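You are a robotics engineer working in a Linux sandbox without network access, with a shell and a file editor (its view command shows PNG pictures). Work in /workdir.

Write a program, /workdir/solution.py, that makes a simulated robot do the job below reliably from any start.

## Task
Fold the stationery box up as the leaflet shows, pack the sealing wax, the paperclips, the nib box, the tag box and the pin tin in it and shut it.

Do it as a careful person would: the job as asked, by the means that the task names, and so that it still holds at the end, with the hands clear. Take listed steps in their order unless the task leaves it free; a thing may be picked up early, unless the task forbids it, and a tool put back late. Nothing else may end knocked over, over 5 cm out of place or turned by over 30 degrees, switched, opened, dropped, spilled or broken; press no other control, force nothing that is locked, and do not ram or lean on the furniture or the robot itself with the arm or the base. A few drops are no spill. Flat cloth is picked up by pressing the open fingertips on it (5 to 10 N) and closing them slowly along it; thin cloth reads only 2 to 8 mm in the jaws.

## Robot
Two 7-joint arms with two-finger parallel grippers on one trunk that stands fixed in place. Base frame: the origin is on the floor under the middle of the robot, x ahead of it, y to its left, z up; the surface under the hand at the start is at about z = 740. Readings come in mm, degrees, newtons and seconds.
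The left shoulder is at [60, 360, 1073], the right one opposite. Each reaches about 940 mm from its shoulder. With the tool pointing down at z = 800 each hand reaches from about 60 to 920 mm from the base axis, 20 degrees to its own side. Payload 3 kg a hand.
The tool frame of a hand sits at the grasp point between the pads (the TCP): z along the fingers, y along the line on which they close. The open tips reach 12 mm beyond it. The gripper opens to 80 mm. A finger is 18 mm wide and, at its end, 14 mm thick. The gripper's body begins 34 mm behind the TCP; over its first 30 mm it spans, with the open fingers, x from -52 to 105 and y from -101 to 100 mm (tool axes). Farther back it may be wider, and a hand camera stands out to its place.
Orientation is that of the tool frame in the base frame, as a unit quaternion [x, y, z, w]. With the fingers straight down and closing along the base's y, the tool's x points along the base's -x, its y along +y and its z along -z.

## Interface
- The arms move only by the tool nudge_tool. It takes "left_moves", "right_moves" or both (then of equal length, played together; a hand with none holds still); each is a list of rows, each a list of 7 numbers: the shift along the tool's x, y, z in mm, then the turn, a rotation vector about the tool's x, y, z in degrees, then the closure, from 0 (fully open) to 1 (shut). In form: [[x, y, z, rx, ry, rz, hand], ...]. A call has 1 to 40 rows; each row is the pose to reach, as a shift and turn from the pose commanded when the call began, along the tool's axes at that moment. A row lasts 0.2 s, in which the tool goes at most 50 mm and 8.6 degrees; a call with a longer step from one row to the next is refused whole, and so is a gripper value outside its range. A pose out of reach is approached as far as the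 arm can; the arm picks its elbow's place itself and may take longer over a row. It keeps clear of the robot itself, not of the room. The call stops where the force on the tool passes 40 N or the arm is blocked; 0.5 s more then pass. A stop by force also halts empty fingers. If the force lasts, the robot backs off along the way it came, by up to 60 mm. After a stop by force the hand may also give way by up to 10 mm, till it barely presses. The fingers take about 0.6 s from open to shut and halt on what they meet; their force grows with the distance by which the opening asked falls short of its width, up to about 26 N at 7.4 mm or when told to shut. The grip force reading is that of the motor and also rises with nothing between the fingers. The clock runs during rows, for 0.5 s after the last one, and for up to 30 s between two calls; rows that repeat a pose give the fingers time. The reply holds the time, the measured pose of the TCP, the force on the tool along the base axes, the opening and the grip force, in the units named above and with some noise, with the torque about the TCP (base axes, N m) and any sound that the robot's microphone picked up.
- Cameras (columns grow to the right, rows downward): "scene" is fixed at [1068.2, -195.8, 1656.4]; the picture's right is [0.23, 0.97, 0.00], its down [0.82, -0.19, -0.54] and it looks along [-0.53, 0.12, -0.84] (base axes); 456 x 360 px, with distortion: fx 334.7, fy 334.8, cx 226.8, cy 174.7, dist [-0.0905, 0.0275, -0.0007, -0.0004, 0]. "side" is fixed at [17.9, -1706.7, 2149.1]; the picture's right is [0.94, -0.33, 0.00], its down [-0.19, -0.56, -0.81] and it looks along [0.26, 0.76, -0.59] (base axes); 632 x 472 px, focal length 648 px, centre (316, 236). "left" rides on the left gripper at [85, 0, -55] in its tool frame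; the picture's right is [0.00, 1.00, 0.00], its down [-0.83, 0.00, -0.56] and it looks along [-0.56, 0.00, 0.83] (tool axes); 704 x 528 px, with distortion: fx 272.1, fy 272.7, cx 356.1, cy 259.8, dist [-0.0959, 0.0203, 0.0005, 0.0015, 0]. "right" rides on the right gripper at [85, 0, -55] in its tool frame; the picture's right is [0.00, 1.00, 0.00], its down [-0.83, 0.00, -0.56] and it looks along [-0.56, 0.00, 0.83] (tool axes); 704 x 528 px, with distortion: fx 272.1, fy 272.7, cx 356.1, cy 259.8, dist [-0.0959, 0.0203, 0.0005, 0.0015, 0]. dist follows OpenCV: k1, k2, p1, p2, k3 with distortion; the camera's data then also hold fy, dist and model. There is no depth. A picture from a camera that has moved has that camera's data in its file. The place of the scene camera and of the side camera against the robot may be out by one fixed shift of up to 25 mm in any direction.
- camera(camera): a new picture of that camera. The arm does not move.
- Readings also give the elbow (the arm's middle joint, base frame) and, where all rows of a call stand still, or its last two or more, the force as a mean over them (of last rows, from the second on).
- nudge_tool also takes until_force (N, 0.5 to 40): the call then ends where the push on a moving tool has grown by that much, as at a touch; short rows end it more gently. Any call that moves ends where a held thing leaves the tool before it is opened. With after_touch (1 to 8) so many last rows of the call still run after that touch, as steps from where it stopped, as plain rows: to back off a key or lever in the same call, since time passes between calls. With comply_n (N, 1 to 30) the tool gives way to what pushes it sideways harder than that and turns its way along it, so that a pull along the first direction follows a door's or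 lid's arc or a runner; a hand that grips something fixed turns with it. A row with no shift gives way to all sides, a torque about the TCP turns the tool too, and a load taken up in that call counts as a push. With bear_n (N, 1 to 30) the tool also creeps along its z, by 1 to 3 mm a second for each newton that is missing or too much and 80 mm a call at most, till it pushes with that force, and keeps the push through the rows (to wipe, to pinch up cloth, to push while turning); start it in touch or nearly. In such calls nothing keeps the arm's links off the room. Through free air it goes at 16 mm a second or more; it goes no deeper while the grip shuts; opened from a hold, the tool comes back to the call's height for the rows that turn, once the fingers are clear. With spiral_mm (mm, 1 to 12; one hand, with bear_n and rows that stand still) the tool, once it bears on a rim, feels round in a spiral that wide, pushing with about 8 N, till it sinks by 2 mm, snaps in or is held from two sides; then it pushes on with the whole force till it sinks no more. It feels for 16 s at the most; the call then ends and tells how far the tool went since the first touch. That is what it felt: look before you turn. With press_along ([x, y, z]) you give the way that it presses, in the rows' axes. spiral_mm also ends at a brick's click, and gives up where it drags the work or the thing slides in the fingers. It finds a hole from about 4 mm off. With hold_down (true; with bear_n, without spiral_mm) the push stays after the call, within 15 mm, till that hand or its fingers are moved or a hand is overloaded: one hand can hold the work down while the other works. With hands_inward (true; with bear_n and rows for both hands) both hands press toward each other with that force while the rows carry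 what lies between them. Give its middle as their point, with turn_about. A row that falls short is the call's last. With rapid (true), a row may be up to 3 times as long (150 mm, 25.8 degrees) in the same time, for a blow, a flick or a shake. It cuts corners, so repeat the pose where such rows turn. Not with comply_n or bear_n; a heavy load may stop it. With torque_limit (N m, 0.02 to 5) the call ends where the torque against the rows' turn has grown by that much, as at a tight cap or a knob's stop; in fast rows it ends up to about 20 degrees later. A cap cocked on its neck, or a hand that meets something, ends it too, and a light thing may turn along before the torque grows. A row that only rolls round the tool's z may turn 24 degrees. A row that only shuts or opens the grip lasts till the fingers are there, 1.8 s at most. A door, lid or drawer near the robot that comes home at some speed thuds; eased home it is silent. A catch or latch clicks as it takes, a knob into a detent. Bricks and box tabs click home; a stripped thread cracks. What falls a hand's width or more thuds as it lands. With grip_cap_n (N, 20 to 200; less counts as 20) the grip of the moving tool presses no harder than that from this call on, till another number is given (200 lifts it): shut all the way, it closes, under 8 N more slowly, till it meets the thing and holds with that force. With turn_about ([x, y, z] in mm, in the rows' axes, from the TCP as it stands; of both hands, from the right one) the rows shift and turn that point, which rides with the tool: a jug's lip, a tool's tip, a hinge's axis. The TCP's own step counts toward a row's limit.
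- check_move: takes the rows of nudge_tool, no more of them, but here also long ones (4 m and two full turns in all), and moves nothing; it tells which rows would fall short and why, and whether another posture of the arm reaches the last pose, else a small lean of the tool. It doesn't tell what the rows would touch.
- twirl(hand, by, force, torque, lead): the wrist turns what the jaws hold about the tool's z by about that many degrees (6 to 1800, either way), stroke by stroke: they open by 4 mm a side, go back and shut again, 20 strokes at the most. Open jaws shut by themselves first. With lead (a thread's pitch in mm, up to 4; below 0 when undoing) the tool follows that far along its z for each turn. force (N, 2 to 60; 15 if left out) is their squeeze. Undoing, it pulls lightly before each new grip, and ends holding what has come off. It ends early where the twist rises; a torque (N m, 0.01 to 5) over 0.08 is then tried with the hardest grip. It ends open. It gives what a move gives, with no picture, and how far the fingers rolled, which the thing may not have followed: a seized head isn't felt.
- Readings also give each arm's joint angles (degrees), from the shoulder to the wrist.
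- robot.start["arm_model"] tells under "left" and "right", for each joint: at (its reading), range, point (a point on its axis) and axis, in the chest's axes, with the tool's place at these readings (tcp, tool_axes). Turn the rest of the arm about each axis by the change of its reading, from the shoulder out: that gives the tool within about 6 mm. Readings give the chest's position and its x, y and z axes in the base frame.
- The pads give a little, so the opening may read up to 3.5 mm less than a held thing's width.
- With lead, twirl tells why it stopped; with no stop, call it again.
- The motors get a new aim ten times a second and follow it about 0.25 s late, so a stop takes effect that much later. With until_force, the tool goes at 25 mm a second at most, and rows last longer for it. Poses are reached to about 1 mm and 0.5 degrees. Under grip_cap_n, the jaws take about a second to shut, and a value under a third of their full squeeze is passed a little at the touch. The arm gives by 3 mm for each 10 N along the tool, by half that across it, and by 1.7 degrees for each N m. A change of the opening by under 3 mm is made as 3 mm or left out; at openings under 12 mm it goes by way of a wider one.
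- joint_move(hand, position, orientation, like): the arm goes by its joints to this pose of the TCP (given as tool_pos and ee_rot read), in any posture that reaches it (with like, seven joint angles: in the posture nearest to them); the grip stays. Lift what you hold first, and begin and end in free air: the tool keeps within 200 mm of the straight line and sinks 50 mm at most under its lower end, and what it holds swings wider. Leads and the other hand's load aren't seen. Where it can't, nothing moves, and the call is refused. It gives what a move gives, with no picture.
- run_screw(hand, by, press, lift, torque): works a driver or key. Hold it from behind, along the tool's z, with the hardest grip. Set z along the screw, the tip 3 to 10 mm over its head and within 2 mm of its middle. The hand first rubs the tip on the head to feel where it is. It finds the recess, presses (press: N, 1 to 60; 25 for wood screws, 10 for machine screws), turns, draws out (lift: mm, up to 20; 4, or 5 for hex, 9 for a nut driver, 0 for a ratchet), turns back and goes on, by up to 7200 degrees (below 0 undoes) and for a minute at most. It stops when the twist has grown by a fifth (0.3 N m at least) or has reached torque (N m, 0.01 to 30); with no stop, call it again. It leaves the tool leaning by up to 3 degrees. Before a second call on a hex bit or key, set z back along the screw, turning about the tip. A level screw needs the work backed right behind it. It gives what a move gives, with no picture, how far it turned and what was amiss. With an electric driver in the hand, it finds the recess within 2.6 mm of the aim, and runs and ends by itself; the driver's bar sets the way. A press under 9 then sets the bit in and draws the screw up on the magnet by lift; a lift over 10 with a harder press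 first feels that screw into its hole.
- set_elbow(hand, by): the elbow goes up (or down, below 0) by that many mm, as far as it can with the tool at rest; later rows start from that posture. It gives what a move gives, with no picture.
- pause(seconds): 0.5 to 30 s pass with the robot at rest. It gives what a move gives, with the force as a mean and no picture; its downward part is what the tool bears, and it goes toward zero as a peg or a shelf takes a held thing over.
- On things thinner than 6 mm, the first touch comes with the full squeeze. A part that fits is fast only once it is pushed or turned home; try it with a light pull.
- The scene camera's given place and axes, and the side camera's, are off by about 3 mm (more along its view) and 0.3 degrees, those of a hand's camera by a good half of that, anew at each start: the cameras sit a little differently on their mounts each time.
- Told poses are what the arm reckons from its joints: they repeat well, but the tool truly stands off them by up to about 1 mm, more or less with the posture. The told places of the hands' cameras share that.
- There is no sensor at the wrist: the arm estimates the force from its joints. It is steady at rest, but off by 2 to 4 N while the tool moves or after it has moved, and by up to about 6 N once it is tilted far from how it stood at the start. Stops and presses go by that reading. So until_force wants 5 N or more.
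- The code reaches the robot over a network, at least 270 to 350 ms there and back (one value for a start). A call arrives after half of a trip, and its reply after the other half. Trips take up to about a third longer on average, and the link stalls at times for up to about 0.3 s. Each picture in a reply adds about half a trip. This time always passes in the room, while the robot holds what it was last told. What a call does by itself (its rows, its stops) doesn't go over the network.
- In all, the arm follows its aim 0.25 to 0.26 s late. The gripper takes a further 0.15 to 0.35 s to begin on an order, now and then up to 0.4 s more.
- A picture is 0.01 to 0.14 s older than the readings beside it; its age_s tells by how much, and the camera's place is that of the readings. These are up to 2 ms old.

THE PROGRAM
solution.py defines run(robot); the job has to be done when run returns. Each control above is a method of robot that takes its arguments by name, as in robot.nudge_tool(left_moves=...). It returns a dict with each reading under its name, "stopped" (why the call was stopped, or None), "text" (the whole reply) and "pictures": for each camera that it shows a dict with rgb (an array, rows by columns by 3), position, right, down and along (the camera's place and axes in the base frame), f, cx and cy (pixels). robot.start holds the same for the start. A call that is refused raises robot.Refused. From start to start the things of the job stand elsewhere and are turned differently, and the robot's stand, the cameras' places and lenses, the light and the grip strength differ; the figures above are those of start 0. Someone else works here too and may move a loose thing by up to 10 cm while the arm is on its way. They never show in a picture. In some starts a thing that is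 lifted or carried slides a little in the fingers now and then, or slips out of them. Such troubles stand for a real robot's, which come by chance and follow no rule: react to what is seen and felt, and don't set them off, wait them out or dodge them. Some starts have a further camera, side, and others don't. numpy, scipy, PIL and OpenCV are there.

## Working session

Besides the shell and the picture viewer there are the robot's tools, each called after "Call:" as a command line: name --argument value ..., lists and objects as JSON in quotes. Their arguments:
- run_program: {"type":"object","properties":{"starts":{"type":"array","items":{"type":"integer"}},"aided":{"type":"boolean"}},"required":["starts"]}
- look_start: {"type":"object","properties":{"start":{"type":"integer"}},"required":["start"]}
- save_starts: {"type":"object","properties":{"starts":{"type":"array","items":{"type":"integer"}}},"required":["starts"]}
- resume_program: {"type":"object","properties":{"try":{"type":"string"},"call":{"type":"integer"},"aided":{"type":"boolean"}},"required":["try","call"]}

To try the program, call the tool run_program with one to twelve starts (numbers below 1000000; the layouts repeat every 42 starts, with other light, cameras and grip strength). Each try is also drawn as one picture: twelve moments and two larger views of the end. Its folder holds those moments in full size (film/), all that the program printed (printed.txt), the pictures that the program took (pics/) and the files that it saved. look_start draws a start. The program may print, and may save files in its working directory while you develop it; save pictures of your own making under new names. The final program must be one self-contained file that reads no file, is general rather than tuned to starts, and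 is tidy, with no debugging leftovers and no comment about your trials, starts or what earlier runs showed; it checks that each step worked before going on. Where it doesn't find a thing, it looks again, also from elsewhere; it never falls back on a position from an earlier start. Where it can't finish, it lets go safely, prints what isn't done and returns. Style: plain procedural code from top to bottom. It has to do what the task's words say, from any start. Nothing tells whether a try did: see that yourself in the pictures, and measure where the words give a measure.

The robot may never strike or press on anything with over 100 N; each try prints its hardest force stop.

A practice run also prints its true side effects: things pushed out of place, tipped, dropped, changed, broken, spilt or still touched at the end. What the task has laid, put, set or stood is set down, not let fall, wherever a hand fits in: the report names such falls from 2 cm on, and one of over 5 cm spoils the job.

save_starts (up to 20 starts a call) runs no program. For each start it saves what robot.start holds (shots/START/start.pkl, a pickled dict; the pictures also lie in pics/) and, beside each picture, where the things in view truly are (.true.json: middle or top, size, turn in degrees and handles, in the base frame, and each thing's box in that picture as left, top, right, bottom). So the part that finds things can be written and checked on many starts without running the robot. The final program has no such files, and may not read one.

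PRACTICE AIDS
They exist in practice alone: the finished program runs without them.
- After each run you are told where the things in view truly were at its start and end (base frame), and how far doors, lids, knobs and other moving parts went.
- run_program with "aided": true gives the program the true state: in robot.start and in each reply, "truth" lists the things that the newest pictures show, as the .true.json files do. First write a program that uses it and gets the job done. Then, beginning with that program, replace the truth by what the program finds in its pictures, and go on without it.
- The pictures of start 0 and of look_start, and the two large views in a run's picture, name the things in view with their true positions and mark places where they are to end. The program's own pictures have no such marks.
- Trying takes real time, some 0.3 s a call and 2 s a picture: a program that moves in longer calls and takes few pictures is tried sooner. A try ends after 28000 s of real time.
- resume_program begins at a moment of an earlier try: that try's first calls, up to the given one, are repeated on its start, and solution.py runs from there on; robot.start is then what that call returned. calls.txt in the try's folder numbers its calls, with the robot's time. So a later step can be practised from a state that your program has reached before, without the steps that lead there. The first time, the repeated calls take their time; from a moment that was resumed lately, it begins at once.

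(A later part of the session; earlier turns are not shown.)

```bash
cd /workdir && cat src/50_fold.py src/90_run.py
```

```text
# ----------------------------------------------------------------- folding

SETTING_TIME = 5.5
EDGE_HEIGHTS = 1, 1.8, 0.2, 1.4, 0.6
HEEL, TOE = vec(-9, 0, 12), vec(9, 0, 12)

# A finger's way behind the rising lid: back wall's angle, lid's angle, distance along the lid.
LID_WAY = ((14, 1, 160), (20, 2, 144), (30, 8, 140), (45, 12, 135), (60, 15, 130), (75, 20, 130),
           (88, 24, 135))


def on_arc(hinge, out, axes, radius, angle):
    """The pose with the leading corner of the fingertips on an arc about a hinge."""
    cos, sin = cos_sin(angle)
    point = hinge + radius * (cos * out + sin * UP) + job.edge_height * max(cos, 0) * UP
    return touching(point, axes, part=corner(axes, -out - UP))


def reach_edge(hand, hinge, out, axes, length):
    pose = on_arc(hinge, out, axes, length + 6, 0)
    move(hand, raised(pose, 8), step=20, rest=1)
    sync(hand)
    move(hand, pose, step=3, rest=1)


def lift_edge(hand, hinge, out, axes, length, angle):
    """Pushes a fingertip's corner into the edge of a flat panel and lifts the panel by it."""
    reach_edge(hand, hinge, out, axes, length)
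    move(hand, on_arc(hinge - 8 * out, out, axes, length, 0), step=3, rest=1)
    move(hand, *(on_arc(hinge - np.interp(a, (34, 60), (8, 4.5)) * out, out, axes, length, a)
                 for a in np.linspace(0, angle, angle // 5 + 2)), step=6, rest=1)
    move(hand, on_arc(hinge, out, axes, length + 12, angle), step=10)


def fold_up(panel, hand, hinge, out, axes, length, angle, stance):
    """Bends a flat panel up and over to the angle while the other hand holds the card down."""
    holder = other(hand)
    hover({holder: standing(*stance), hand: on_arc(hinge, out, axes, length + 6, 0)})
    press(holder, standing(*stance), 23)
    lift_edge(hand, hinge, out, axes, length, 34)
    look({panel: max(job.box.get(panel, 0), 10)})
    reach_edge(hand, hinge, out, axes, length)
    arc = [on_arc(hinge, out, axes, length - np.interp(a, (60, 110), (6, 8)), a)
           for a in np.linspace(2, angle, angle // 6 + 1)]
    move(hand, arc[0], step=3)
    move(hand, *arc[1:], step=7)
    wait(SETTING_TIME)
    move(hand, *(on_arc(hinge, out, axes, length - 8, a) for a in (130, 110, 90)),
         on_arc(hinge, out, axes, length + 12, 35), step=14)


def fold_side(out):
    if out @ near_side() > 0:
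        lean, stance = 18, (-25 * out + 70 * EY, attitude(-out), 80)
    else:
        lean, stance = 15, (-45 * out + 45 * EY, attitude(EY, EY, 20), 80)
    fold_up(panel_name('side', out), hand_at(-EY), SIDE_X * out - 66 * EY, out,
            attitude(near_side(), -EY, lean), SIDE_LENGTH, 158, stance)
    job.box.update({panel_name(kind, out): -19 for kind in ('front ear', 'back ear')})


def fold_wing(out):
    if out @ near_side() > 0:
        lean, stance = 18, (-20 * out + 120 * EY, attitude(-out), 80)
    else:
        lean, stance = 15, (-50 * out + 155 * EY, attitude(-EY, -EY, 20), 80)
    fold_up(panel_name('wing', out), hand_at(EY), WING_X * out + 254 * EY, out,
            attitude(near_side(), EY, lean), WING_LENGTH, 158, stance)


def fold_flap():
    """Leaves the flap short of square, so that it will press on the front wall and hold the lid."""
    fold_up('flap', hand_at(EY), FLAP_Y * EY, EY, attitude(EY, near_side(), 15), FLAP_LENGTH, 134,
            (155 * EY, attitude(-EY, -EY, 12), 80))


def on_ear(out, end, angle):
    """The pose that pushes on the outer face of an ear standing at that angle."""
    axes = attitude(near_side(), unit(3 * out + 10 * end), 21)
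    up, inward = (turn(np.cross(UP, out), 5) @ way for way in (UP, -out))
    cos, sin = cos_sin(angle)
    radius = np.interp(angle, (0, 89, 90, 140), (48, 44, 26, 30))
    point = (SIDE_X * out + EAR_Y * end + CARD / 2 * UP + 16 * up
             + radius * (sin * inward + cos * end) + CARD / 2 * (sin * end - cos * inward))
    return touching(point, axes, part=corner(axes, UP - end + (-out if angle < 90 else out)))


def fold_ears(kind, end):
    hand, holder = hand_at(end), hand_at(-end)
    stance = -155 * end, attitude(-end, -end, 15), 72
    hover({holder: standing(*stance), hand: on_ear(near_side(), end, -40)})
    press(holder, standing(*stance), 16)
    for out in (near_side(), -near_side()):
        path = [on_ear(out, end, angle) for angle in range(-40, 151, 10)]
        move(hand, above(path[0], 85), path[0])
        move(hand, *path, step=10)
        wait(SETTING_TIME)
        move(hand, *path[-2:8:-2], raised(path[8], 55), step=14)


def on_inner_wall(front, bend, radius):
    """A point on the outer face of the inner wall, which is bent that far from the front wall."""
    def way(angle):
        return turn(-EX, angle) @ -EY

    return (-WALL_Y * EY + CARD / 2 * UP + WALL_LENGTH * way(front)
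            + ROLL_WIDTH * way(front + min(88, bend - 12))
            + radius * way(front + bend) + CARD / 2 * way(front + bend - 90))


def square_sides(hand):
    """Pushes both sides upright again, so that the front wall can roll over their ears."""
    axes = attitude(-EY, -EY, 15)
    for out in (-near_side(), near_side()):
        outside, upright = (touching(x * out + vec(0, -62, 36), axes,
                                     part=corner(axes, -out) * vec(0, 1, 1)) for x in (118, 98))
        move(hand, above(outside, 95), outside)
        move(hand, upright, step=3, rest=3)
        move(hand, outside, above(outside, 95), step=14)


def raise_front_wall():
    """Lifts the inner wall's edge, then pushes the front wall up and the inner wall over the ears."""
    hand, holder = hand_at(-EY), hand_at(EY)
    stance = 50 * EY, attitude(EY, EY, 12), 80
    edge = -131 * EY, -EY, attitude(-EY, near_side(), 16), 52.5
    hover({holder: standing(*stance), hand: on_arc(*edge, 0)})
    press(holder, standing(*stance), 23)
    square_sides(hand)
    move(hand, above(on_arc(*edge, 0), 80))
    lift_edge(hand, *edge, 60)
    look({'roll': 18})
    leaning = attitude(-EY, -EY, 22)
    move(hand, touching(vec(0, -192, 50), leaning, part=HEEL),
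         touching(vec(0, -188, 12), leaning, part=HEEL))
    move(hand, *(touching(on_inner_wall(front, bend, radius), attitude(-EY, -EY, lean),
                          part=HEEL if bend < 100 else TOE)
                 for front, bend, radius, lean in (
                     (0, 25, 34, 22), (5, 42, 31, 22), (20, 48, 31, 22), (45, 48, 31, 22),
                     (70, 50, 32, 22), (82, 55, 33, 22), (84, 70, 36, 22), (84, 85, 40, 20),
                     (84, 96, 44, 15), (84, 110, 27, 10), (84, 125, 27, 10), (84, 140, 27, 10))),
         step=4)
    wait(2)
    axes = attitude(-EY, -EY, 10)
    move(hand, *(touching(on_inner_wall(80, bend, 30), axes, part=TOE) for bend in (130, 100, 60)),
         touching(vec(0, -70, 110), axes), step=10)


def lock_inner_wall():
    """Straddles the front wall, squeezes the inner wall down and rocks it till its tabs click."""
    hand, holder = hand_at(-EY), hand_at(EY)
    stance = 105 * EY, attitude(EY, EY, 15), 30
    axes = attitude(near_side())

    def straddling(front, bend, radius, width):
        inner_finger = vec(0, axes[1, 1] * (width / 2 + 14 * (bend <= 92)), 12)
        return touching(on_inner_wall(front, bend, radius), axes, width, inner_finger)

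    hover({holder: standing(*stance), hand: above(straddling(52, 60, 43, 60), 125)})
    press(holder, standing(*stance), 16)
    job.clicks = 0
    try:
        move(hand, straddling(52, 60, 43, 60), step=15)
        move(hand, straddling(55, 85, 43, 60), straddling(70, 88, 43, 60),
             straddling(88, 92, 44, 60), step=5)
        for bend, radius, width in ((110, 33, 55), (130, 35, 45), (150, 38, 32)):
            move(hand, straddling(88, bend, radius, width), step=5)
        move(hand, touching(vec(0, -72, 16), axes, 22), step=3)
        move(hand, touching(vec(0, -75, 16), axes), step=2, rest=8)
        for lean in (9, 12, 14):
            for angle in (lean, -3):
                move(hand, touching(vec(0, -76, 16), attitude(near_side(), -EY, angle)), step=1, rest=3)
            if job.clicks >= 2:
                break
    finally:
        set_width(hand, 28 if job.clicks else 80)
        if not job.clicks:
            move(hand, touching(vec(0, -55, 30), axes, 80), step=5)


def on_lid(back, lid, radius, inside=-CARD / 2):
    """A point that far along the lid and that far inside it, with its hinges at these angles."""
    return (WALL_Y * EY + CARD / 2 * UP + turn(EX, back) @ (WALL_LENGTH * EY)
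            + turn(EX, back + lid) @ vec(0, radius, inside))


def behind_lid(back, lid, radius):
    return touching(on_lid(back, lid, radius), attitude(EY, EY, 22), part=HEEL)


def on_side_wall():
    return touching(SIDE_X * near_side() + vec(0, -46, 33), attitude(-EY, -EY, 30), 24)


def pinch(hand, pose):
    move(hand, raised(pose, 35), step=30)
    move(hand, pose, step=8)
    if not 1.5 < set_width(hand, 0) < 6:
        raise Trouble('the fingers missed the card')


def lift_lid(hand):
    """Lifts the lid off the table by a wing, so that a finger can get behind it."""
    def on_wing(back, lid, lean, inside=24, width=0):
        return touching(WING_X * near_side() + on_lid(back, lid, 110, inside),
                        attitude(EY, EY, lean), width, vec(0, 0, 2))

    move(hand, above(on_wing(0, 0, 12, width=32), 100))
    pinch(hand, on_wing(0, 0, 12, width=32))
    move(hand, on_wing(5, 8, 5), on_wing(15, 15, -3), on_wing(28, 18, -10), on_wing(40, 18, -15),
         step=8)
    wait(4)
    move(hand, on_wing(24, 10, -8), step=8)
    set_width(hand, 32)
    move(hand, on_wing(24, 10, -8, 70, 32), above(on_wing(24, 10, -8, 70, 32), 190),
         above(behind_lid(6, 0, 168), 190))


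def raise_back_wall():
    hand, holder = hand_at(EY), hand_at(-EY)
    hover({holder: on_side_wall(), hand: above(behind_lid(6, 0, 168), over_the_box())})
    pinch(holder, on_side_wall())
    if job.box.get('back', 0) < 12:
        lift_lid(hand)
    move(hand, behind_lid(6, 0, 168))
    move(hand, *(behind_lid(*place) for place in LID_WAY), step=8, rest=3)
    move(hand, *(behind_lid(*place) for place in LID_WAY[:0:-1]), step=14)
    set_width(holder, 24)


def fold(action, angles, *arguments):
    """Repeats a folding step till the cameras find its panels at the angles.

    Each time the fingertip meets the card's edge at another height.
    """
    for height in EDGE_HEIGHTS:
        job.edge_height = height
        make_room(room_for_folding(job.box))
        try:
            action(*arguments)
        except Trouble as trouble:
            print(f'Trying again: {trouble}.')
        look_from_home(angles)
        wrong = [panel for panel, angle in angles.items() if abs(job.box[panel] - angle) > 12]
        if not wrong:
            return
    raise Trouble(f"the {wrong[0].rstrip('+-')} panel does not stay folded")


def fold_box():
    far_then_near = -near_side(), near_side()
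    for out in far_then_near:
        fold(fold_side, {panel_name('side', out): 88}, out)
    for kind, end in (('front ear', -EY), ('back ear', EY)):
        fold(fold_ears, {kind + '+': 88, kind + '-': 88}, kind, end)
    fold(raise_front_wall, {'front': 51, 'roll': 55, 'inner': 17})
    fold(lock_inner_wall, {'front': 90, 'roll': 80, 'inner': 99})
    for out in far_then_near:
        fold(fold_wing, {panel_name('wing', out): 91}, out)
    fold(fold_flap, {'flap': 78})
    fold(raise_back_wall, {'back': 42, 'lid': 6})


# ------------------------------------------------------------------ the job

def begin(robot):
    job.robot, job.reply = robot, robot.start
    job.aim = {hand: measured(hand) for hand in SIDE_OF}
    job.table_tint, job.mount, job.things, job.packed, job.clicks = {}, {}, {}, set(), 0
    job.box = dict.fromkeys(BOX_STEPS, 0)
    move_both({hand: [job.aim[hand]] for hand in SIDE_OF}, grip_cap_n=GRIP_FORCE)


def run(robot):
    begin(robot)
    stages = {'finding the things': find_everything, 'placing the blank': place_blank,
              'folding the box': fold_box, 'packing it': pack_things, 'shutting it': shut_box}
    try:
        for what, stage in list(stages.items()):
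            stage()
            del stages[what]
        print('The box is folded, packed and shut.')
    except (Trouble, robot.Refused) as trouble:
        print(f"Stopped, because {trouble}. Not done: {', '.join(stages)}.")
        with suppress(Trouble, robot.Refused):
            go_home()
```

```bash
cd /workdir && cat src/20_vision.py
```

```text
# ------------------------------------------------------------------ vision

NEAREST = 10
BOX_STEPS = {'x': 8, 'y': 8, 'yaw': 3}
FLAT_STEPS = {'x': 6, 'y': 6, 'yaw': 14}
TUMBLED_STEPS = {**FLAT_STEPS, 'z': 6, 'pitch': 14, 'bank': 14}
CELL = 5
GRID = np.stack(np.meshgrid(np.arange(250., 1100, CELL), np.arange(-750., 950, CELL), TABLE,
                            indexing='ij'), -1)[:, :, 0]


def table_tint(tint):
    """The commonest colour among the teal pixels."""
    teal = tint[(tint[:, 0] < -0.1) & (tint[:, 1] > tint[:, 0] + 0.03)]
    if len(teal) < 1000:
        raise Trouble('the table is not in view')
    middle = np.median(teal, 0)
    for _ in range(5):
        middle = np.median(teal[np.linalg.norm(teal - middle, axis=1) < 0.15], 0)
    return middle


def make_view(hand, picture, pose):
    """A hand camera's picture without distortion, sorted by colour relative to the table's."""
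    lens = np.array([[picture['f'], 0, picture['cx']],
                     [0, picture.get('fy', picture['f']), picture['cy']], [0, 0, 1]])
    rgb = cv2.undistort(np.asarray(picture['rgb'], np.float32), lens,
                        np.array(picture.get('dist', np.zeros(5)), float))
    view = SimpleNamespace(hand=hand, lens=lens, shape=rgb.shape[:2], position=vec(*picture['position']),
                           axes=np.array([picture[key] for key in ('right', 'down', 'along')], float))
    view.clear = cv2.dilate(silhouette(view, hand_solids(pose)[:3]), None, iterations=7) == 0

    logs = np.log(cv2.GaussianBlur(rgb, (0, 0), 1) + 4)
    tint = logs[..., [0, 2]] - logs[..., [1]]
    if hand not in job.table_tint:
        job.table_tint[hand] = table_tint(tint[view.clear])
    red, blue = np.moveaxis(tint - job.table_tint[hand], -1, 0)
    colours = {
        'table': np.hypot(red, blue) < 0.15,
        'box': (abs(red - 0.68) < 0.23) & (blue + 0.53 * red < 0.13) & (blue + 2 * red > 0.62),
        'sealing wax': (red > 0.85) & (abs(blue + 0.07 * red) < 0.14),
        'paperclips': (red < 0.25) & (blue < -0.17),
        'nib box': (red > 0.3) & (blue < -0.6) & (blue + 2 * red < 0.55),
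        'tag box': (red < 0.25) & (blue > 0.3),
        'pin tin': (red > 0.45) & (blue > 0.25),
    }
    view.colours = {name: mask & view.clear for name, mask in colours.items()}
    balanced = (rgb + 4) / np.exp(np.insert(job.table_tint[hand], 1, 0))
    view.contrast = cv2.GaussianBlur(balanced, (0, 0), 0.7).std(axis=2)
    return view


def take_view(hand):
    return make_view(hand, job.robot.camera(camera=hand)['pictures'][hand], measured(hand))


def in_camera(view, points, state=None):
    """Base-frame points in a camera's axes. Keys (hand, 0..5) hold the error of its mount."""
    mount = [(state or {}).get((view.hand, k), job.mount.get((view.hand, k), 0.)) for k in range(6)]
    return ((points - view.position) @ view.axes.T - mount[:3]) @ turn(mount[3:], 0.1)


def pixels_of(view, seen):
    return seen[..., :2] / np.maximum(seen[..., 2:], NEAREST) * np.diag(view.lens)[:2] + view.lens[:2, 2]


def sample(image, pixels, order=0):
    return ndimage.map_coordinates(image, [pixels[..., 1], pixels[..., 0]], order=order)


def fill(shape, outlines):
    mask = np.zeros(shape, np.uint8)
    for outline in outlines:
        cv2.fillConvexPoly(mask, cv2.convexHull(np.int32(np.round(outline * 16))), 1, shift=4)
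    return mask


def parts_in_front(view, solids, state=None):
    """The solids' corners in the camera's axes, and for each solid the weights on them
    that give the corners of its part in front of the camera."""
    seen = in_camera(view, np.vstack(solids), state)
    depth, single, parts = seen[:, 2] - NEAREST, np.eye(len(seen)), []
    for own in np.split(np.arange(len(seen)), np.cumsum([len(solid) for solid in solids])[:-1]):
        front, behind = own[depth[own] > 0], own[depth[own] <= 0]
        cuts = [(depth[a] * single[b] - depth[b] * single[a]) / (depth[a] - depth[b])
                for a in front for b in behind]
        if len(front):
            parts.append(np.vstack([single[front], *cuts]))
    return seen, parts


def silhouette(view, solids, state=None):
    seen, parts = parts_in_front(view, solids, state)
    return fill(view.shape, [pixels_of(view, part @ seen) for part in parts])


def box_evidence(view):
    """1 where the picture surely shows card, -1 where it surely shows the table."""
    card, table = (cv2.erode(np.float32(view.colours[name]), None) for name in ('box', 'table'))
    return card - table


def thing_evidence(view, name, point):
    """How much each pixel speaks for a thing near the point; nothing where the box hides it."""
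    screens = [solid for solid in solids_of('box', job.box)
               if np.prod((np.array([view.position, point]) - solid[0]) @ (solid[1] - solid[0])) < 0]
    hidden = ~view.clear | (silhouette(view, screens) > 0 if screens else False)
    ground = view.colours['box'] | view.colours['table']
    coloured = np.any(list(view.colours.values()), axis=0)
    return np.float32(np.select([hidden, view.colours[name], ground, coloured], [0, 1, -1, 0], 0.3))


def overlap(views, evidence, name, state):
    solids = solids_of(name, state)
    masks = [silhouette(view, solids) for view in views]
    return sum(cv2.mean(image, mask)[0] * cv2.countNonZero(mask)
               for image, mask in zip(evidence, masks))


def climb(score, guesses, steps, scales=(1, 0.5, 0.25)):
    """The state with the highest score that steps from any of the guesses lead to."""
    summits = []
    for state in guesses:
        best = score(state)
        for scale in scales:
            for _ in range(25):
                before = best
                for key, step in steps.items():
                    for change in (scale * step, -scale * step):
                        trial = {**state, key: state[key] + change}
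                        value = score(trial)
                        if value > best + 2:
                            best, state = value, trial
                if best == before:
                    break
        summits.append(state)
    return max(summits, key=score)


def edge_matches(view, state, reach):
    """Points of the box's silhouette, each with the way to the nearest edge in the picture.

    Returns their weights on the panels' corners, their normals and the ways in pixels.
    """
    solids = solids_of('box', state)
    seen, parts = parts_in_front(view, solids, state)
    weights, normals = [np.zeros((0, len(seen)))], [np.zeros((0, 2))]
    for part in parts:
        outline, depths = pixels_of(view, part @ seen), part @ seen[:, 2]
        hull = cv2.convexHull(np.float32(outline), returnPoints=False).ravel()
        for a, b in zip(hull, np.roll(hull, -1)):
            along = outline[b] - outline[a]
            shares = np.linspace(0, 1, int(np.linalg.norm(along) / 3) + 2)[1:-1, None]
            shares = shares[sample(view.clear.view(np.uint8), outline[a] + shares * along) > 0]
            rows = (1 - shares) / depths[a] * part[a] + shares / depths[b] * part[b]
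            weights.append(rows / rows.sum(axis=1, keepdims=True))
            normals.append(np.tile(unit(vec(along[1], -along[0]) + 1e-9), (len(rows), 1)))
    weights, normals = np.vstack(weights), np.vstack(normals)
    points = pixels_of(view, weights @ seen)
    offsets = np.arange(-reach - 4, reach + 4.1, 0.5)
    lines = points[:, None] + offsets[:, None] * normals[:, None]
    card, table = (sample(view.colours[name].view(np.uint8), lines) for name in ('box', 'table'))
    fall = np.maximum(-np.gradient(sample(view.contrast, lines, 1), axis=1), 0)
    strength = fall * np.roll(card, 5, 1) * np.roll(table, -7, 1) * (abs(offsets) <= reach)
    peak = offsets[np.argmax(strength / (reach + abs(offsets)), axis=1)]
    window = fall ** 2 * (abs(offsets - peak[:, None]) <= 1.5) + 1e-9
    ways = window @ offsets / window.sum(axis=1)
    covered = sample(silhouette(view, solids, state), points + 3 * normals)
    keep = (strength.max(axis=1) > 0.2) & (covered == 0)
    return weights[keep], normals[keep], ways[keep]


def along_normals(views, matches, state):
    corners = np.vstack(solids_of('box', state))
    return np.concatenate([
        (pixels_of(view, weights @ in_camera(view, corners, state)) * normals).sum(axis=1)
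        for view, (weights, normals, _) in zip(views, matches)])


def fit_edges(views, state, spreads):
    """Fits the keys of spreads to the box's edges in the views; also tells how many points agree."""
    start, stiffness = state, 1 / np.array(list(spreads.values()), float) ** 2
    for reach in (8, 5, 3, 3):
        matches = [edge_matches(view, state, reach) for view in views]
        ways = np.concatenate([match[2] for match in matches])
        here = along_normals(views, matches, state)
        slopes = np.column_stack([
            10 * (along_normals(views, matches, {**state, key: state[key] + 0.1}) - here)
            for key in spreads])
        gone = np.array([state[key] - start[key] for key in spreads])
        change = np.zeros(len(spreads))
        for _ in range(5):
            trusted = slopes.T / (1 + ((ways - slopes @ change) * 4 / reach) ** 2)
            change = np.linalg.solve(trusted @ slopes + np.diag(stiffness),
                                     trusted @ ways - stiffness * gone)
        state = {**state, **{key: state[key] + step for key, step in zip(spreads, change)}}
    return state, int((abs(ways - slopes @ change) < 1.5).sum())


def from_above(views, colour=None, height=0):
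    """The cells of GRID at which some view shows the colour, or anything, at that height."""
    return np.any([sample(view.colours.get(colour, view.clear).view(np.uint8),
                          pixels_of(view, in_camera(view, GRID + height * UP)))
                   for view in views], axis=0)


def footprint(solids):
    cells = [((solid - GRID[0, 0]) / CELL)[:, 1::-1] for solid in solids]
    return fill(GRID.shape[:2], cells) > 0


def distance_to(cells):
    return CELL * ndimage.distance_transform_edt(~cells) if cells.any() else np.full(cells.shape, 1e3)


def at_points(chart, points):
    """The values that a chart over GRID has under the points."""
    cells = (points - GRID[0, 0])[:, :2].T / CELL
    return ndimage.map_coordinates(chart, cells, order=1, mode='nearest')


def patches(cells):
    """The connected parts of the cells, largest first."""
    labels, _ = ndimage.label(cells)
    return [labels == k + 1 for k in np.argsort(-np.bincount(labels.ravel())[1:])[:6]]


def find_blank(views):
    """Finds the flat blank, and on its outline how the cameras sit on their mounts."""
    card = patches(ndimage.binary_opening(from_above(views, 'box'), iterations=4))
    if not card or card[0].sum() * CELL ** 2 < 60000:
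        raise Trouble('the blank is not in view')
    points = GRID[card[0]]
    long_axis = np.linalg.eigh(np.cov(points.T))[1][:, -1]
    guesses = []
    for to_lid in (long_axis, -long_axis):
        x, y, _ = points.mean(axis=0) - 60 * to_lid
        guesses.append({'x': x, 'y': y, 'yaw': np.degrees(np.arctan2(-to_lid[0], to_lid[1]))})
    covering = partial(overlap, views, [box_evidence(view) for view in views], 'box')
    mount = {(hand, k): 0. for hand in SIDE_OF for k in range(6)}
    state, agreeing = fit_edges(views, {**climb(covering, guesses, BOX_STEPS), **mount},
                                {**dict.fromkeys(BOX_STEPS, 20), **dict.fromkeys(mount, 0.5)})
    if agreeing < 500:
        raise Trouble('the outline of the blank is unclear')
    job.mount = {key: state.pop(key) for key in mount}
    job.box = state


def find_table(views):
    """Charts how far each cell is from the table's edge and from what stands on the table."""
    bare, blank = from_above(views, 'table'), distance_to(footprint(solids_of('box', job.box))) < 12
    flat = patches(ndimage.binary_opening(bare | blank, iterations=2))[0]
    top = footprint([GRID[ndimage.binary_opening(flat & bare)]])
    covered = top & from_above(views) & ~flat
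    job.to_edge = distance_to(~top) - distance_to(top)
    job.to_obstacle = distance_to(ndimage.binary_propagation(
        distance_to(~covered) > 55, mask=ndimage.binary_opening(covered, iterations=4)))


def fit_thing(views, name, guesses, tumbled=False):
    """The state, near one of the guesses, in which the views show the thing; else None.

    If it may have tumbled, a tilted state is taken where that explains the views clearly better.
    """
    def propped(trial):
        sunk = solids_of(name, guesses[0])[0][:, 2].min() - solids_of(name, trial)[0][:, 2].min()
        return {**trial, 'z': trial['z'] + max(sunk, 0)}

    evidence = [thing_evidence(view, name, frame_of(guesses[0])[0]) for view in views]
    covering, scales = partial(overlap, views, evidence, name), (1, 0.5, 0.25, 0.1)
    state = climb(covering, guesses, FLAT_STEPS, scales)
    if tumbled:
        tilts = [{**state, 'z': state['z'] + 15, 'pitch': pitch, 'bank': bank}
                 for pitch in (-40, 0, 40) for bank in (-60, 0, 60)]
        tilted = propped(climb(lambda trial: covering(propped(trial)), tilts, TUMBLED_STEPS, scales))
        state = tilted if covering(tilted) > 1.08 * covering(state) else state
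    coloured = overlap(views, [np.float32(image == 1) for image in evidence], name, state)
    visible = overlap(views, [np.float32(image != 0) for image in evidence], name, state)
    return state if coloured > 0.15 * visible + 10 else None


def find_thing(views, name, tumbled):
    """Where the thing lies on the table or on the card, or None."""
    length, width, tall = THINGS[name]
    coloured = from_above(views, name, tall) & (job.to_edge > 0) & (job.to_obstacle > 0)
    for patch in patches(ndimage.binary_closing(coloured, iterations=2))[:3]:
        if patch.sum() * CELL ** 2 < 0.12 * length * width:
            break
        x, y, _ = GRID[patch].mean(axis=0)
        z = tall / 2 + CARD * (footprint(solids_of('box', job.box))[patch].mean() > 0.5)
        state = fit_thing(views, name, [{'x': x, 'y': y, 'z': z, 'yaw': yaw} for yaw in (0, 60, 120)],
                          tumbled)
        if state:
            return state
    return None


def find_things(views, names, tumbled=False):
    """Notes where those of the things lie that the views show; returns the others."""
    found = {name: find_thing(views, name, tumbled) for name in names}
    job.things.update({name: state for name, state in found.items() if state})
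    return [name for name in names if not found[name]]


def measure_box(views, expected=None):
    """Fits the box's place, and the angles of the back wall and of the panels that have moved.

    A panel keeps its expected angle unless the silhouette speaks against that.
    """
    evidence = [box_evidence(view) for view in views]
    expected = expected or ({'back': job.box['back']} if 'back' in job.box else {})

    def score(state):
        surprise = sum(abs(state[panel] - angle) for panel, angle in expected.items())
        return overlap(views, evidence, 'box', state) - 3 * surprise

    guesses = [{**job.box, **{panel: part * angle for panel, angle in expected.items()}}
               for part in ((1, 0.6, 0.1) if expected else (1,))]
    panels = dict.fromkeys(expected, 12)
    spreads = {**dict.fromkeys(guesses[0], 1), **dict.fromkeys(BOX_STEPS, 5)}
    state, agreeing = max((fit_edges(views, climb(score, guesses, steps), spreads)
                           for steps in (panels, {**BOX_STEPS, **panels})), key=lambda fit: fit[1])
    if agreeing < 60:
        raise Trouble('the outline of the box is unclear')
    job.box = {**job.box, **{key: state[key] for key in (*BOX_STEPS, *panels)}}


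def look(expected=None):
    """Measures the box with both cameras and returns their views."""
    views = [take_view(hand) for hand in SIDE_OF]
    measure_box(views, expected)
    return views
```

```bash
cd /workdir && cat src/40_things.py src/45_blank.py src/60_pack.py
```

```text
# ---------------------------------------------------- things and the table

EASY_REACH = 770
TRAVEL_HEIGHT = 220


def from_shoulder(hand, points):
    return (points - vec(60, 360 * SIDE_OF[hand], 0)) * vec(1, 1, 0)


def survey(ahead=0):
    """Views of the whole table from three poses of each hand."""
    views = []
    for x, y, z, outward in ((480, 250, 350, False), (600, 260, 300, True), (520, 230, 265, False)):
        move_both({hand: [Pose(vec(x + ahead, 60 + side * y, TABLE + z),
                               attitude(side * EY if outward else -EX), 80)]
                   for hand, side in SIDE_OF.items()}, rest=1)
        views += [take_view(hand) for hand in SIDE_OF]
    return views


def find_everything():
    for ahead in (0, -60, 30):
        views = survey(ahead)
        try:
            find_blank(views)
        except Trouble as trouble:
            print(f'Looking again: {trouble}.')
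            continue
        find_table(views)
        find_things(views, THINGS)
        if len(job.things) == len(THINGS):
            return
    raise Trouble('the blank or one of the things cannot be found')


def look_from_home(expected=None):
    """Measures the box and the loose things, from further poses if one is not in view."""
    go_home()
    missing = find_things(look(expected), [name for name in THINGS if name not in job.packed])
    if missing:
        missing = find_things(survey(), missing)
        go_home()
    if missing:
        raise Trouble(f'the {missing[0]} cannot be found')


def look_down(hand, name):
    """Measures, from two poses over the hand's place, how the thing and its neighbours lie."""
    spot, views = job.aim[hand].position, []
    for shift in (45, -45):
        position = vec(spot[0] + 40, spot[1] + SIDE_OF[hand] * shift, TABLE + TRAVEL_HEIGHT)
        position[0] -= max(np.linalg.norm(from_shoulder(hand, position)) - EASY_REACH + 20, 0)
        pose = Pose(position, attitude(-EX), 80)
        move_both({hand: [above(job.aim[hand], TRAVEL_HEIGHT), pose],
                   other(hand): [home_of(other(hand), pose)]}, rest=1)
        views.append(take_view(hand))
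    if abs(in_box(spot)[:2]).max() < 130:
        measure_box(views + [take_view(other(hand))])
    find_things(views, [neighbour for neighbour, state in job.things.items()
                        if np.linalg.norm((frame_of(state)[0] - spot)[:2]) < 130])
    if find_things(views, [name], tumbled=True):
        look_from_home()


def others_than(name):
    return [solids_of(neighbour, state)[0] for neighbour, state in job.things.items()
            if neighbour != name]


def obstacles_to(name):
    """The other things and the panels that stand up."""
    return [ConvexHull(solid) for solid in others_than(name) + solids_of('box', job.box)
            if solid[:, 2].max() > TABLE + 9]


def room_for_hand(pose, obstacles):
    """How far the hand keeps from the obstacles as it comes straight down to the pose."""
    return room_between([np.vstack([solid, solid + 150 * UP]) for solid in hand_solids(pose)], obstacles)


def reaching(hand, point, camera):
    """Tool axes for a point on the table: upright, or leaning back if the point is far off."""
    reach = from_shoulder(hand, point)
    inward = -camera @ unit(reach)
    lean = max(np.linalg.norm(reach) - EASY_REACH, 0) / 3.3 / max(abs(inward), 0.1)
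    return attitude(camera, camera, np.sign(inward) * min(lean, 22 if inward > 0 else 32))


def best_grip(hand, name, ways):
    """The best grip on a thing, with the fingers closing along one of those of its axes."""
    middle, thing_axes = frame_of(job.things[name])
    corners, obstacles = solids_of(name, job.things[name])[0], obstacles_to(name)
    if name == 'pin tin':
        cameras, shares = [turn(UP, angle) @ EX for angle in range(0, 360, 10)], [0]
    else:
        cameras = [sign * unit(np.cross(UP, thing_axes[:, way])) for way in ways for sign in (1, -1)
                   if abs(thing_axes[2, way]) < 0.8]
        shares = [0, 0.5, -0.5]
    grips = [Grip(-np.inf, -np.inf, 0, None)]
    for camera, share, spare in product(cameras, shares, (14, 7)):
        axes = reaching(hand, middle, camera)
        size, span = np.ptp(corners @ axes[:, 1]), np.ptp(corners @ camera)
        comfort = camera @ unit(vec(-1, SIDE_OF[hand], 0))
        if comfort < -0.26 or size > 66:
            continue
        tips = middle + share * (span - 28) * camera + (9 * abs(axes[2, 0]) - 5) * UP
        pose = Pose(tips - axes @ TIP, axes, size + spare)
        room = room_for_hand(pose, obstacles)
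        headroom = at_points(job.to_obstacle, np.vstack(hand_solids(pose))).min()
        score = (20 * min(room, 2) + 5 * min(room, 8) + min(headroom, 30) + 10 * comfort + 3 * spare
                 - 60 * abs(axes[2, 0]) - 50 * abs(share) - size / 4 - 40 * abs(thing_axes[2] @ (
                     np.round(thing_axes.T @ axes[:, 1]))))
        grips.append(Grip(score, room, size, pose))
    return max(grips, key=lambda grip: grip.score)


def is_level(name):
    return abs(frame_of(job.things[name])[1][2, 2]) > 0.99


def come_over(hand, pose):
    move_both({hand: [above(job.aim[hand], TRAVEL_HEIGHT), above(pose, TRAVEL_HEIGHT)],
               other(hand): [home_of(other(hand), pose)]})


def pick(hand, name, ways):
    """Comes down over the thing, looking at it on the way, and grips it."""
    grip = best_grip(hand, name, ways)
    come_over(hand, grip.pose._replace(width=80))
    for height in (55, 40):
        sync(hand)
        state = fit_thing([take_view(hand)], name, [job.things[name]])
        if not state or np.linalg.norm(frame_of(state)[0] - frame_of(job.things[name])[0]) > 12:
            raise Trouble(f'the {name} has moved')
        job.things[name] = state
        grip = best_grip(hand, name, ways)
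        if grip.room < -3:
            raise Trouble(f'there is no room for the fingers beside the {name}')
        move(hand, raised(grip.pose, height))
    if lower(hand, grip.pose) > 5:
        raise Trouble(f'a finger met something beside the {name}')
    if abs(set_width(hand, 0) + 1 - grip.size) > (4 if is_level(name) else grip.size - 14):
        set_width(hand, grip.pose.width)
        raise Trouble(f'the {name} is not square in the fingers')


def carry(hand, *path):
    move_both({hand: path, other(hand): [home_of(other(hand), path[-1])]}, step=36)
    sync(hand)
    check_load(hand)


def check_load(hand):
    if measured(hand).width < 14:
        raise Trouble('a thing has slipped from the fingers')


def put_aside(hand, name, busy):
    """Carries the thing low over the table to the nearest free place within easy reach."""
    radius = np.hypot(*THINGS[name][:2]) / 2
    reach = np.linalg.norm(from_shoulder(hand, GRID), axis=2)
    lacking = np.max([radius + 12 - distance_to(busy), radius + 20 - job.to_edge,
                      radius + 30 - distance_to(footprint(others_than(name))),
                      130 - job.to_obstacle, 380 - reach, reach + 40 - EASY_REACH,
                      150 - SIDE_OF[hand] * GRID[..., 1], np.zeros(reach.shape)], axis=0)
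    way = np.linalg.norm(GRID - frame_of(job.things[name])[0], axis=2)
    place = GRID.reshape(-1, 3)[np.argmin(50 * lacking + way)] + THINGS[name][2] / 2 * UP
    pick(hand, name, (0, 1, 2))
    start = job.aim[hand]
    end = start._replace(position=start.position + place - frame_of(job.things[name])[0])
    hanging = 0 if is_level(name) else 35
    height = passing_height(start.position, end.position) + hanging
    carry(hand, above(raised(start, 10), height), above(end, height), raised(end, 20 + hanging))
    lower(hand, end)
    let_go(hand)


def shove(hand, name):
    """Slides the thing under the fingertips to where it has more room, or tips it off its edge."""
    middle, axes = frame_of(job.things[name])
    corners, obstacles = solids_of(name, job.things[name])[0], obstacles_to(name)

    def gain(way):
        room = sum(min(room_between([corners + by * way], obstacles), 25) for by in (8, 16, 28))
        return room + 30 * abs(way @ axes[:, 2]) + 0.1 * at_points(job.to_edge, corners + 28 * way).min()

    way = max((turn(UP, angle) @ EX for angle in range(0, 360, 15)), key=gain)
    top = vec(*middle[:2], corners[:, 2].max()) + TIP - 5 * way
    pose = max((Pose(top, attitude(camera), 0) for camera in (-EX, SIDE_OF[hand] * EY)),
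               key=lambda pose: room_for_hand(pose, obstacles))
    come_over(hand, pose)
    move(hand, raised(pose, 35))
    lower(hand, raised(pose, middle[2] - corners[:, 2].max()))
    pressing = raised(job.aim[hand], -2.5)
    move(hand, pressing, pressing._replace(position=pressing.position + 35 * way), step=3,
         until_force=22)


def handle(hand, name, busy, packing=None):
    """Packs the thing, puts it aside or shoves it, whichever can be done; then looks at it."""
    middle, axes = frame_of(job.things[name])
    on_its_edge = abs(axes[2, 2]) < 0.3 and abs(in_box(middle)[:2]).max() > SIDE_X
    job.packed.discard(name)
    try:
        if packing:
            packing()
        elif best_grip(hand, name, (0, 1, 2)).room > -1 and not on_its_edge:
            put_aside(hand, name, busy)
        else:
            shove(hand, name)
    except Trouble as trouble:
        print(f'Trying again: {trouble}.')
        release(hand)
    look_down(hand, name)


def room_for_folding(state):
    """The cells that the card and the hands take up while a blank in that place is folded."""
    flat = {key: state[key] for key in BOX_STEPS}
    lanes = [in_base(flat, [x * near_side() + y * EY for x, y in product(*spans)])
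             for spans in (((-45, 45), (-310, 365)), ((45, 190), (-175, 365)))]
    return footprint(lanes) | (distance_to(footprint(solids_of('box', flat))) < 35)


def make_room(busy):
    """Puts aside the things that lie in the busy cells."""
    for _ in range(16):
        names = [name for name, state in job.things.items()
                 if (footprint(solids_of(name, state)) & busy).any()]
        if not names:
            return
        name = max(names, key=lambda name: abs(job.things[name]['y']))
        handle('left' if job.things[name]['y'] > 0 else 'right', name, busy)
    raise Trouble('there is no room to fold the box')


# -------------------------------------------------------- placing the blank

DRAG_POINTS = np.array([(0., -65., 0.), (0., 210., 0.)])


def working_place():
    """Where the blank lies square between the arms, well on the table and in the open."""
    def cost(state):
        support = at_points(job.to_edge, in_base(
            state, [(x, y, 0) for x in (-SIDE_X, SIDE_X) for y in (-180, 300)])).min()
        room = job.to_obstacle[footprint(solids_of('box', state))].min()
        return (abs(state['x'] - 570) + 5 * abs(state['yaw'] - square) + 10 * max(25 - support, 0)
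                + 1.5 * max(55 - support, 0) * (state['x'] < 630) + 3 * max(80 - room, 0))

    square = 180 * round(job.box['yaw'] / 180)
    return min(({'x': x, 'y': -70 * cos_sin(square)[0], 'yaw': square + askew}
                for x in range(500, 700, 10) for askew in range(-8, 9, 2)), key=cost)


def strokes_to(goal):
    """Drags that take the blank to the goal, and the cells that it sweeps on the way.

    While one of the two drag points is moved, the other trails after it.
    """
    state, strokes, solids = job.box, [], []
    for _ in range(8):
        ends = in_base(state, DRAG_POINTS)
        ways = in_base(goal, DRAG_POINTS) - ends
        lengths = np.linalg.norm(ways, axis=1)
        if lengths.max() < 10:
            break
        pulling = ways @ unit(ends[1] - ends[0]) * (-1, 1)
        end = np.argmax(lengths + 0.4 * pulling - 1000 * (at_points(job.to_edge, ends) < 30))
        way = ways[end] * min(1, 170 / lengths[end])
        for _ in range(10):
            ends = in_base(state, DRAG_POINTS)
            ends[end] += way / 10
            along = unit(ends[1] - ends[0])
            x, y, _ = ends[end] - DRAG_POINTS[end][1] * along
            state = {'x': x, 'y': y, 'yaw': np.degrees(np.arctan2(-along[0], along[1]))}
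            solids += solids_of('box', state)
        strokes.append((DRAG_POINTS[end], way, state))
    return strokes, footprint(solids)


def drag(point, way, outcome):
    """Drags a point of the blank under a lightly pressing fingertip, allowing for its slip."""
    hand = hand_at(point)
    stance = point, attitude(near_side(), unit(near_side() + unit(point)), 15), 0
    hover({hand: standing(*stance), other(hand): home_of(other(hand), standing(*stance))})
    press(hand, standing(*stance), 8)
    move(hand, job.aim[hand]._replace(position=job.aim[hand].position + 1.12 * way), step=9, rest=1)
    job.box = outcome


def place_blank():
    goal = working_place()
    for _ in range(14):
        make_room(room_for_folding(goal) | (distance_to(strokes_to(goal)[1]) < 15))
        strokes, _ = strokes_to(goal)
        if not strokes:
            return
        try:
            drag(*strokes[0])
        except Trouble as trouble:
            print(f'Trying again: {trouble}.')
        look_from_home()
    raise Trouble('the blank does not slide into place')


# ---------------------------------------------------- packing and shutting

# In the order of packing: the thing's axis along which it is gripped, how far beyond the middle
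# of the box it goes, and its y in the front row and in the back row.
PLACES = {
    'tag box': (1, 45, (-25, 29)),
    'pin tin': (1, 43, (-38, 42)),
    'sealing wax': (1, -37, (0, 4)),
    'nib box': (0, -36, (-43, 47)),
    'paperclips': (0, -34, (-41, 45)),
}


def toward_lid(name):
    return in_box(frame_of(job.things[name])[0])[1]


def packing_plan():
    """The place for each thing. Things from behind the lid go in the front row."""
    rows = {}
    for pair in (('tag box', 'pin tin'), ('nib box', 'paperclips')):
        rows.update(zip(sorted(pair, key=toward_lid), (1, 0)))
    rows['sealing wax'] = rows['nib box']
    return {name: -x * near_side() + ys[rows[name]] * EY + (CARD + THINGS[name][2] / 2) * UP
            for name, (_, x, ys) in PLACES.items()}


def can_pack(hand, name):
    grip = best_grip(hand, name, PLACES[name][:1])
    return is_level(name) and grip.room > -1 and grip.pose.axes[2, 2] < -0.999


def pack(hand, name, place):
    """Brings the thing in over the hand's own end of the box and sets it down on the floor."""
    own_end = EY if hand == hand_at(EY) else -EY
    axes = frame_of(job.box)[1] @ attitude(near_side() if name == 'sealing wax' else own_end)
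    obstacles = obstacles_to(name)
    pick(hand, name, PLACES[name][:1])
    start = job.aim[hand]
    load = (solids_of(name, job.things[name])[0] - start.position) @ start.axes @ axes.T
    positions = [in_base(job.box, place + by * EY) - load.mean(axis=0) for by in (0, -2, 2, -4, 4)]
    end = Pose(max(positions, key=lambda at: min(room_between([at + load], obstacles), 3.5)), axes, 0)
    path = [above(end, 84)]
    if abs(in_box(start.position)[:2]).max() > SIDE_X:
        path.insert(0, end._replace(position=in_base(job.box, place * EX + 145 * own_end)))
    height = passing_height(start.position, path[0].position)
    carry(hand, above(start, height), above(path[0], height), path[-1])
    if lower(hand, end) > 15:
        raise Trouble(f'the {name} does not go down into its place')
    check_load(hand)
    let_go(hand)
    job.packed.add(name)


def is_packed(name, place):
    """Whether the thing was set down and lies at its place, clear of where wings and flap go."""
    corners = in_box(solids_of(name, job.things[name])[0])
    return (name in job.packed and is_level(name) and abs(corners.mean(axis=0) - place).max() < 7.5
            and abs(corners[:, 0]).max() < 89 and corners[:, 1].min() > -68)


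def pack_things():
    plan = packing_plan()
    for _ in range(24):
        left = [name for name, place in plan.items() if not is_packed(name, place)]
        if not left:
            return
        inside = [name for name in left if abs(toward_lid(name)) < WALL_Y]
        name = max(inside, key=lambda name: job.things[name]['z']) if inside else left[0]
        hand = hand_at((toward_lid(name) - WALL_Y) * EY)
        handle(hand, name, room_for_folding(job.box),
               can_pack(hand, name) and partial(pack, hand, name, plan[name]))
    raise Trouble(f'the {left[0]} is not in its place in the box')


def on_flap(lid, flap, radius):
    """The pose that pushes on the flap's outer face while the back wall stands upright."""
    point = on_lid(90, lid, LID_LENGTH, 0) + turn(EX, 90 + lid + flap) @ vec(0, radius, -CARD / 2)
    return touching(point, attitude(-EY, -EY, 28), part=HEEL)


def shut_lid():
    """One hand brings the lid over and presses it shut; the other tucks the flap in."""
    hand, helper = hand_at(EY), hand_at(-EY)
    hover({helper: on_side_wall(), hand: behind_lid(*LID_WAY[0])})
    pinch(helper, on_side_wall())
    move(hand, behind_lid(*LID_WAY[1]))
    move(hand, *(behind_lid(*place) for place in LID_WAY[2:]), behind_lid(90, 40, 135), step=9)
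    set_width(helper, 24)
    waiting = touching(vec(0, -150, 85), attitude(-EY, -EY, 28))
    clear = job.aim[helper].position - 35 * job.aim[helper].axes[:, 2]
    move(helper, job.aim[helper]._replace(position=clear), waiting, step=20)
    move(hand, behind_lid(90, 55, 125), behind_lid(90, 65, 108), behind_lid(90, 71, 95), step=5)
    look({'back': 90, 'lid': 70})
    move_both({hand: [behind_lid(90, 71, 95)], helper: [on_flap(71, 55, 28)]}, step=12)
    move(helper, on_flap(71, 90, 24), on_flap(71, 110, 24), step=3)
    move_both({hand: [behind_lid(90, lid, 95) for lid in range(72, 80)],
               helper: [on_flap(lid, 181 - lid, 24) for lid in range(72, 80)]}, step=4, rest=1)
    move(helper, touching(vec(0, -100, 66), attitude(-EY, -EY, 28)), step=5)
    move_both({hand: [behind_lid(90, lid, 95) for lid in (84, 88, 91, 94.5)]}, step=2.5)
    wait(SETTING_TIME)
    move(hand, raised(job.aim[hand], 20), step=4)


def shut_box():
    look_from_home()
    for _ in range(4):
        try:
            shut_lid()
        except Trouble as trouble:
            print(f'Trying again: {trouble}.')
        job.box.update(back=60, lid=30)
        go_home()
        wait(3)
        look({'back': 88, 'lid': 90})
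        if job.box['back'] + job.box['lid'] > 172:
            return
    raise Trouble('the lid does not stay shut')
```

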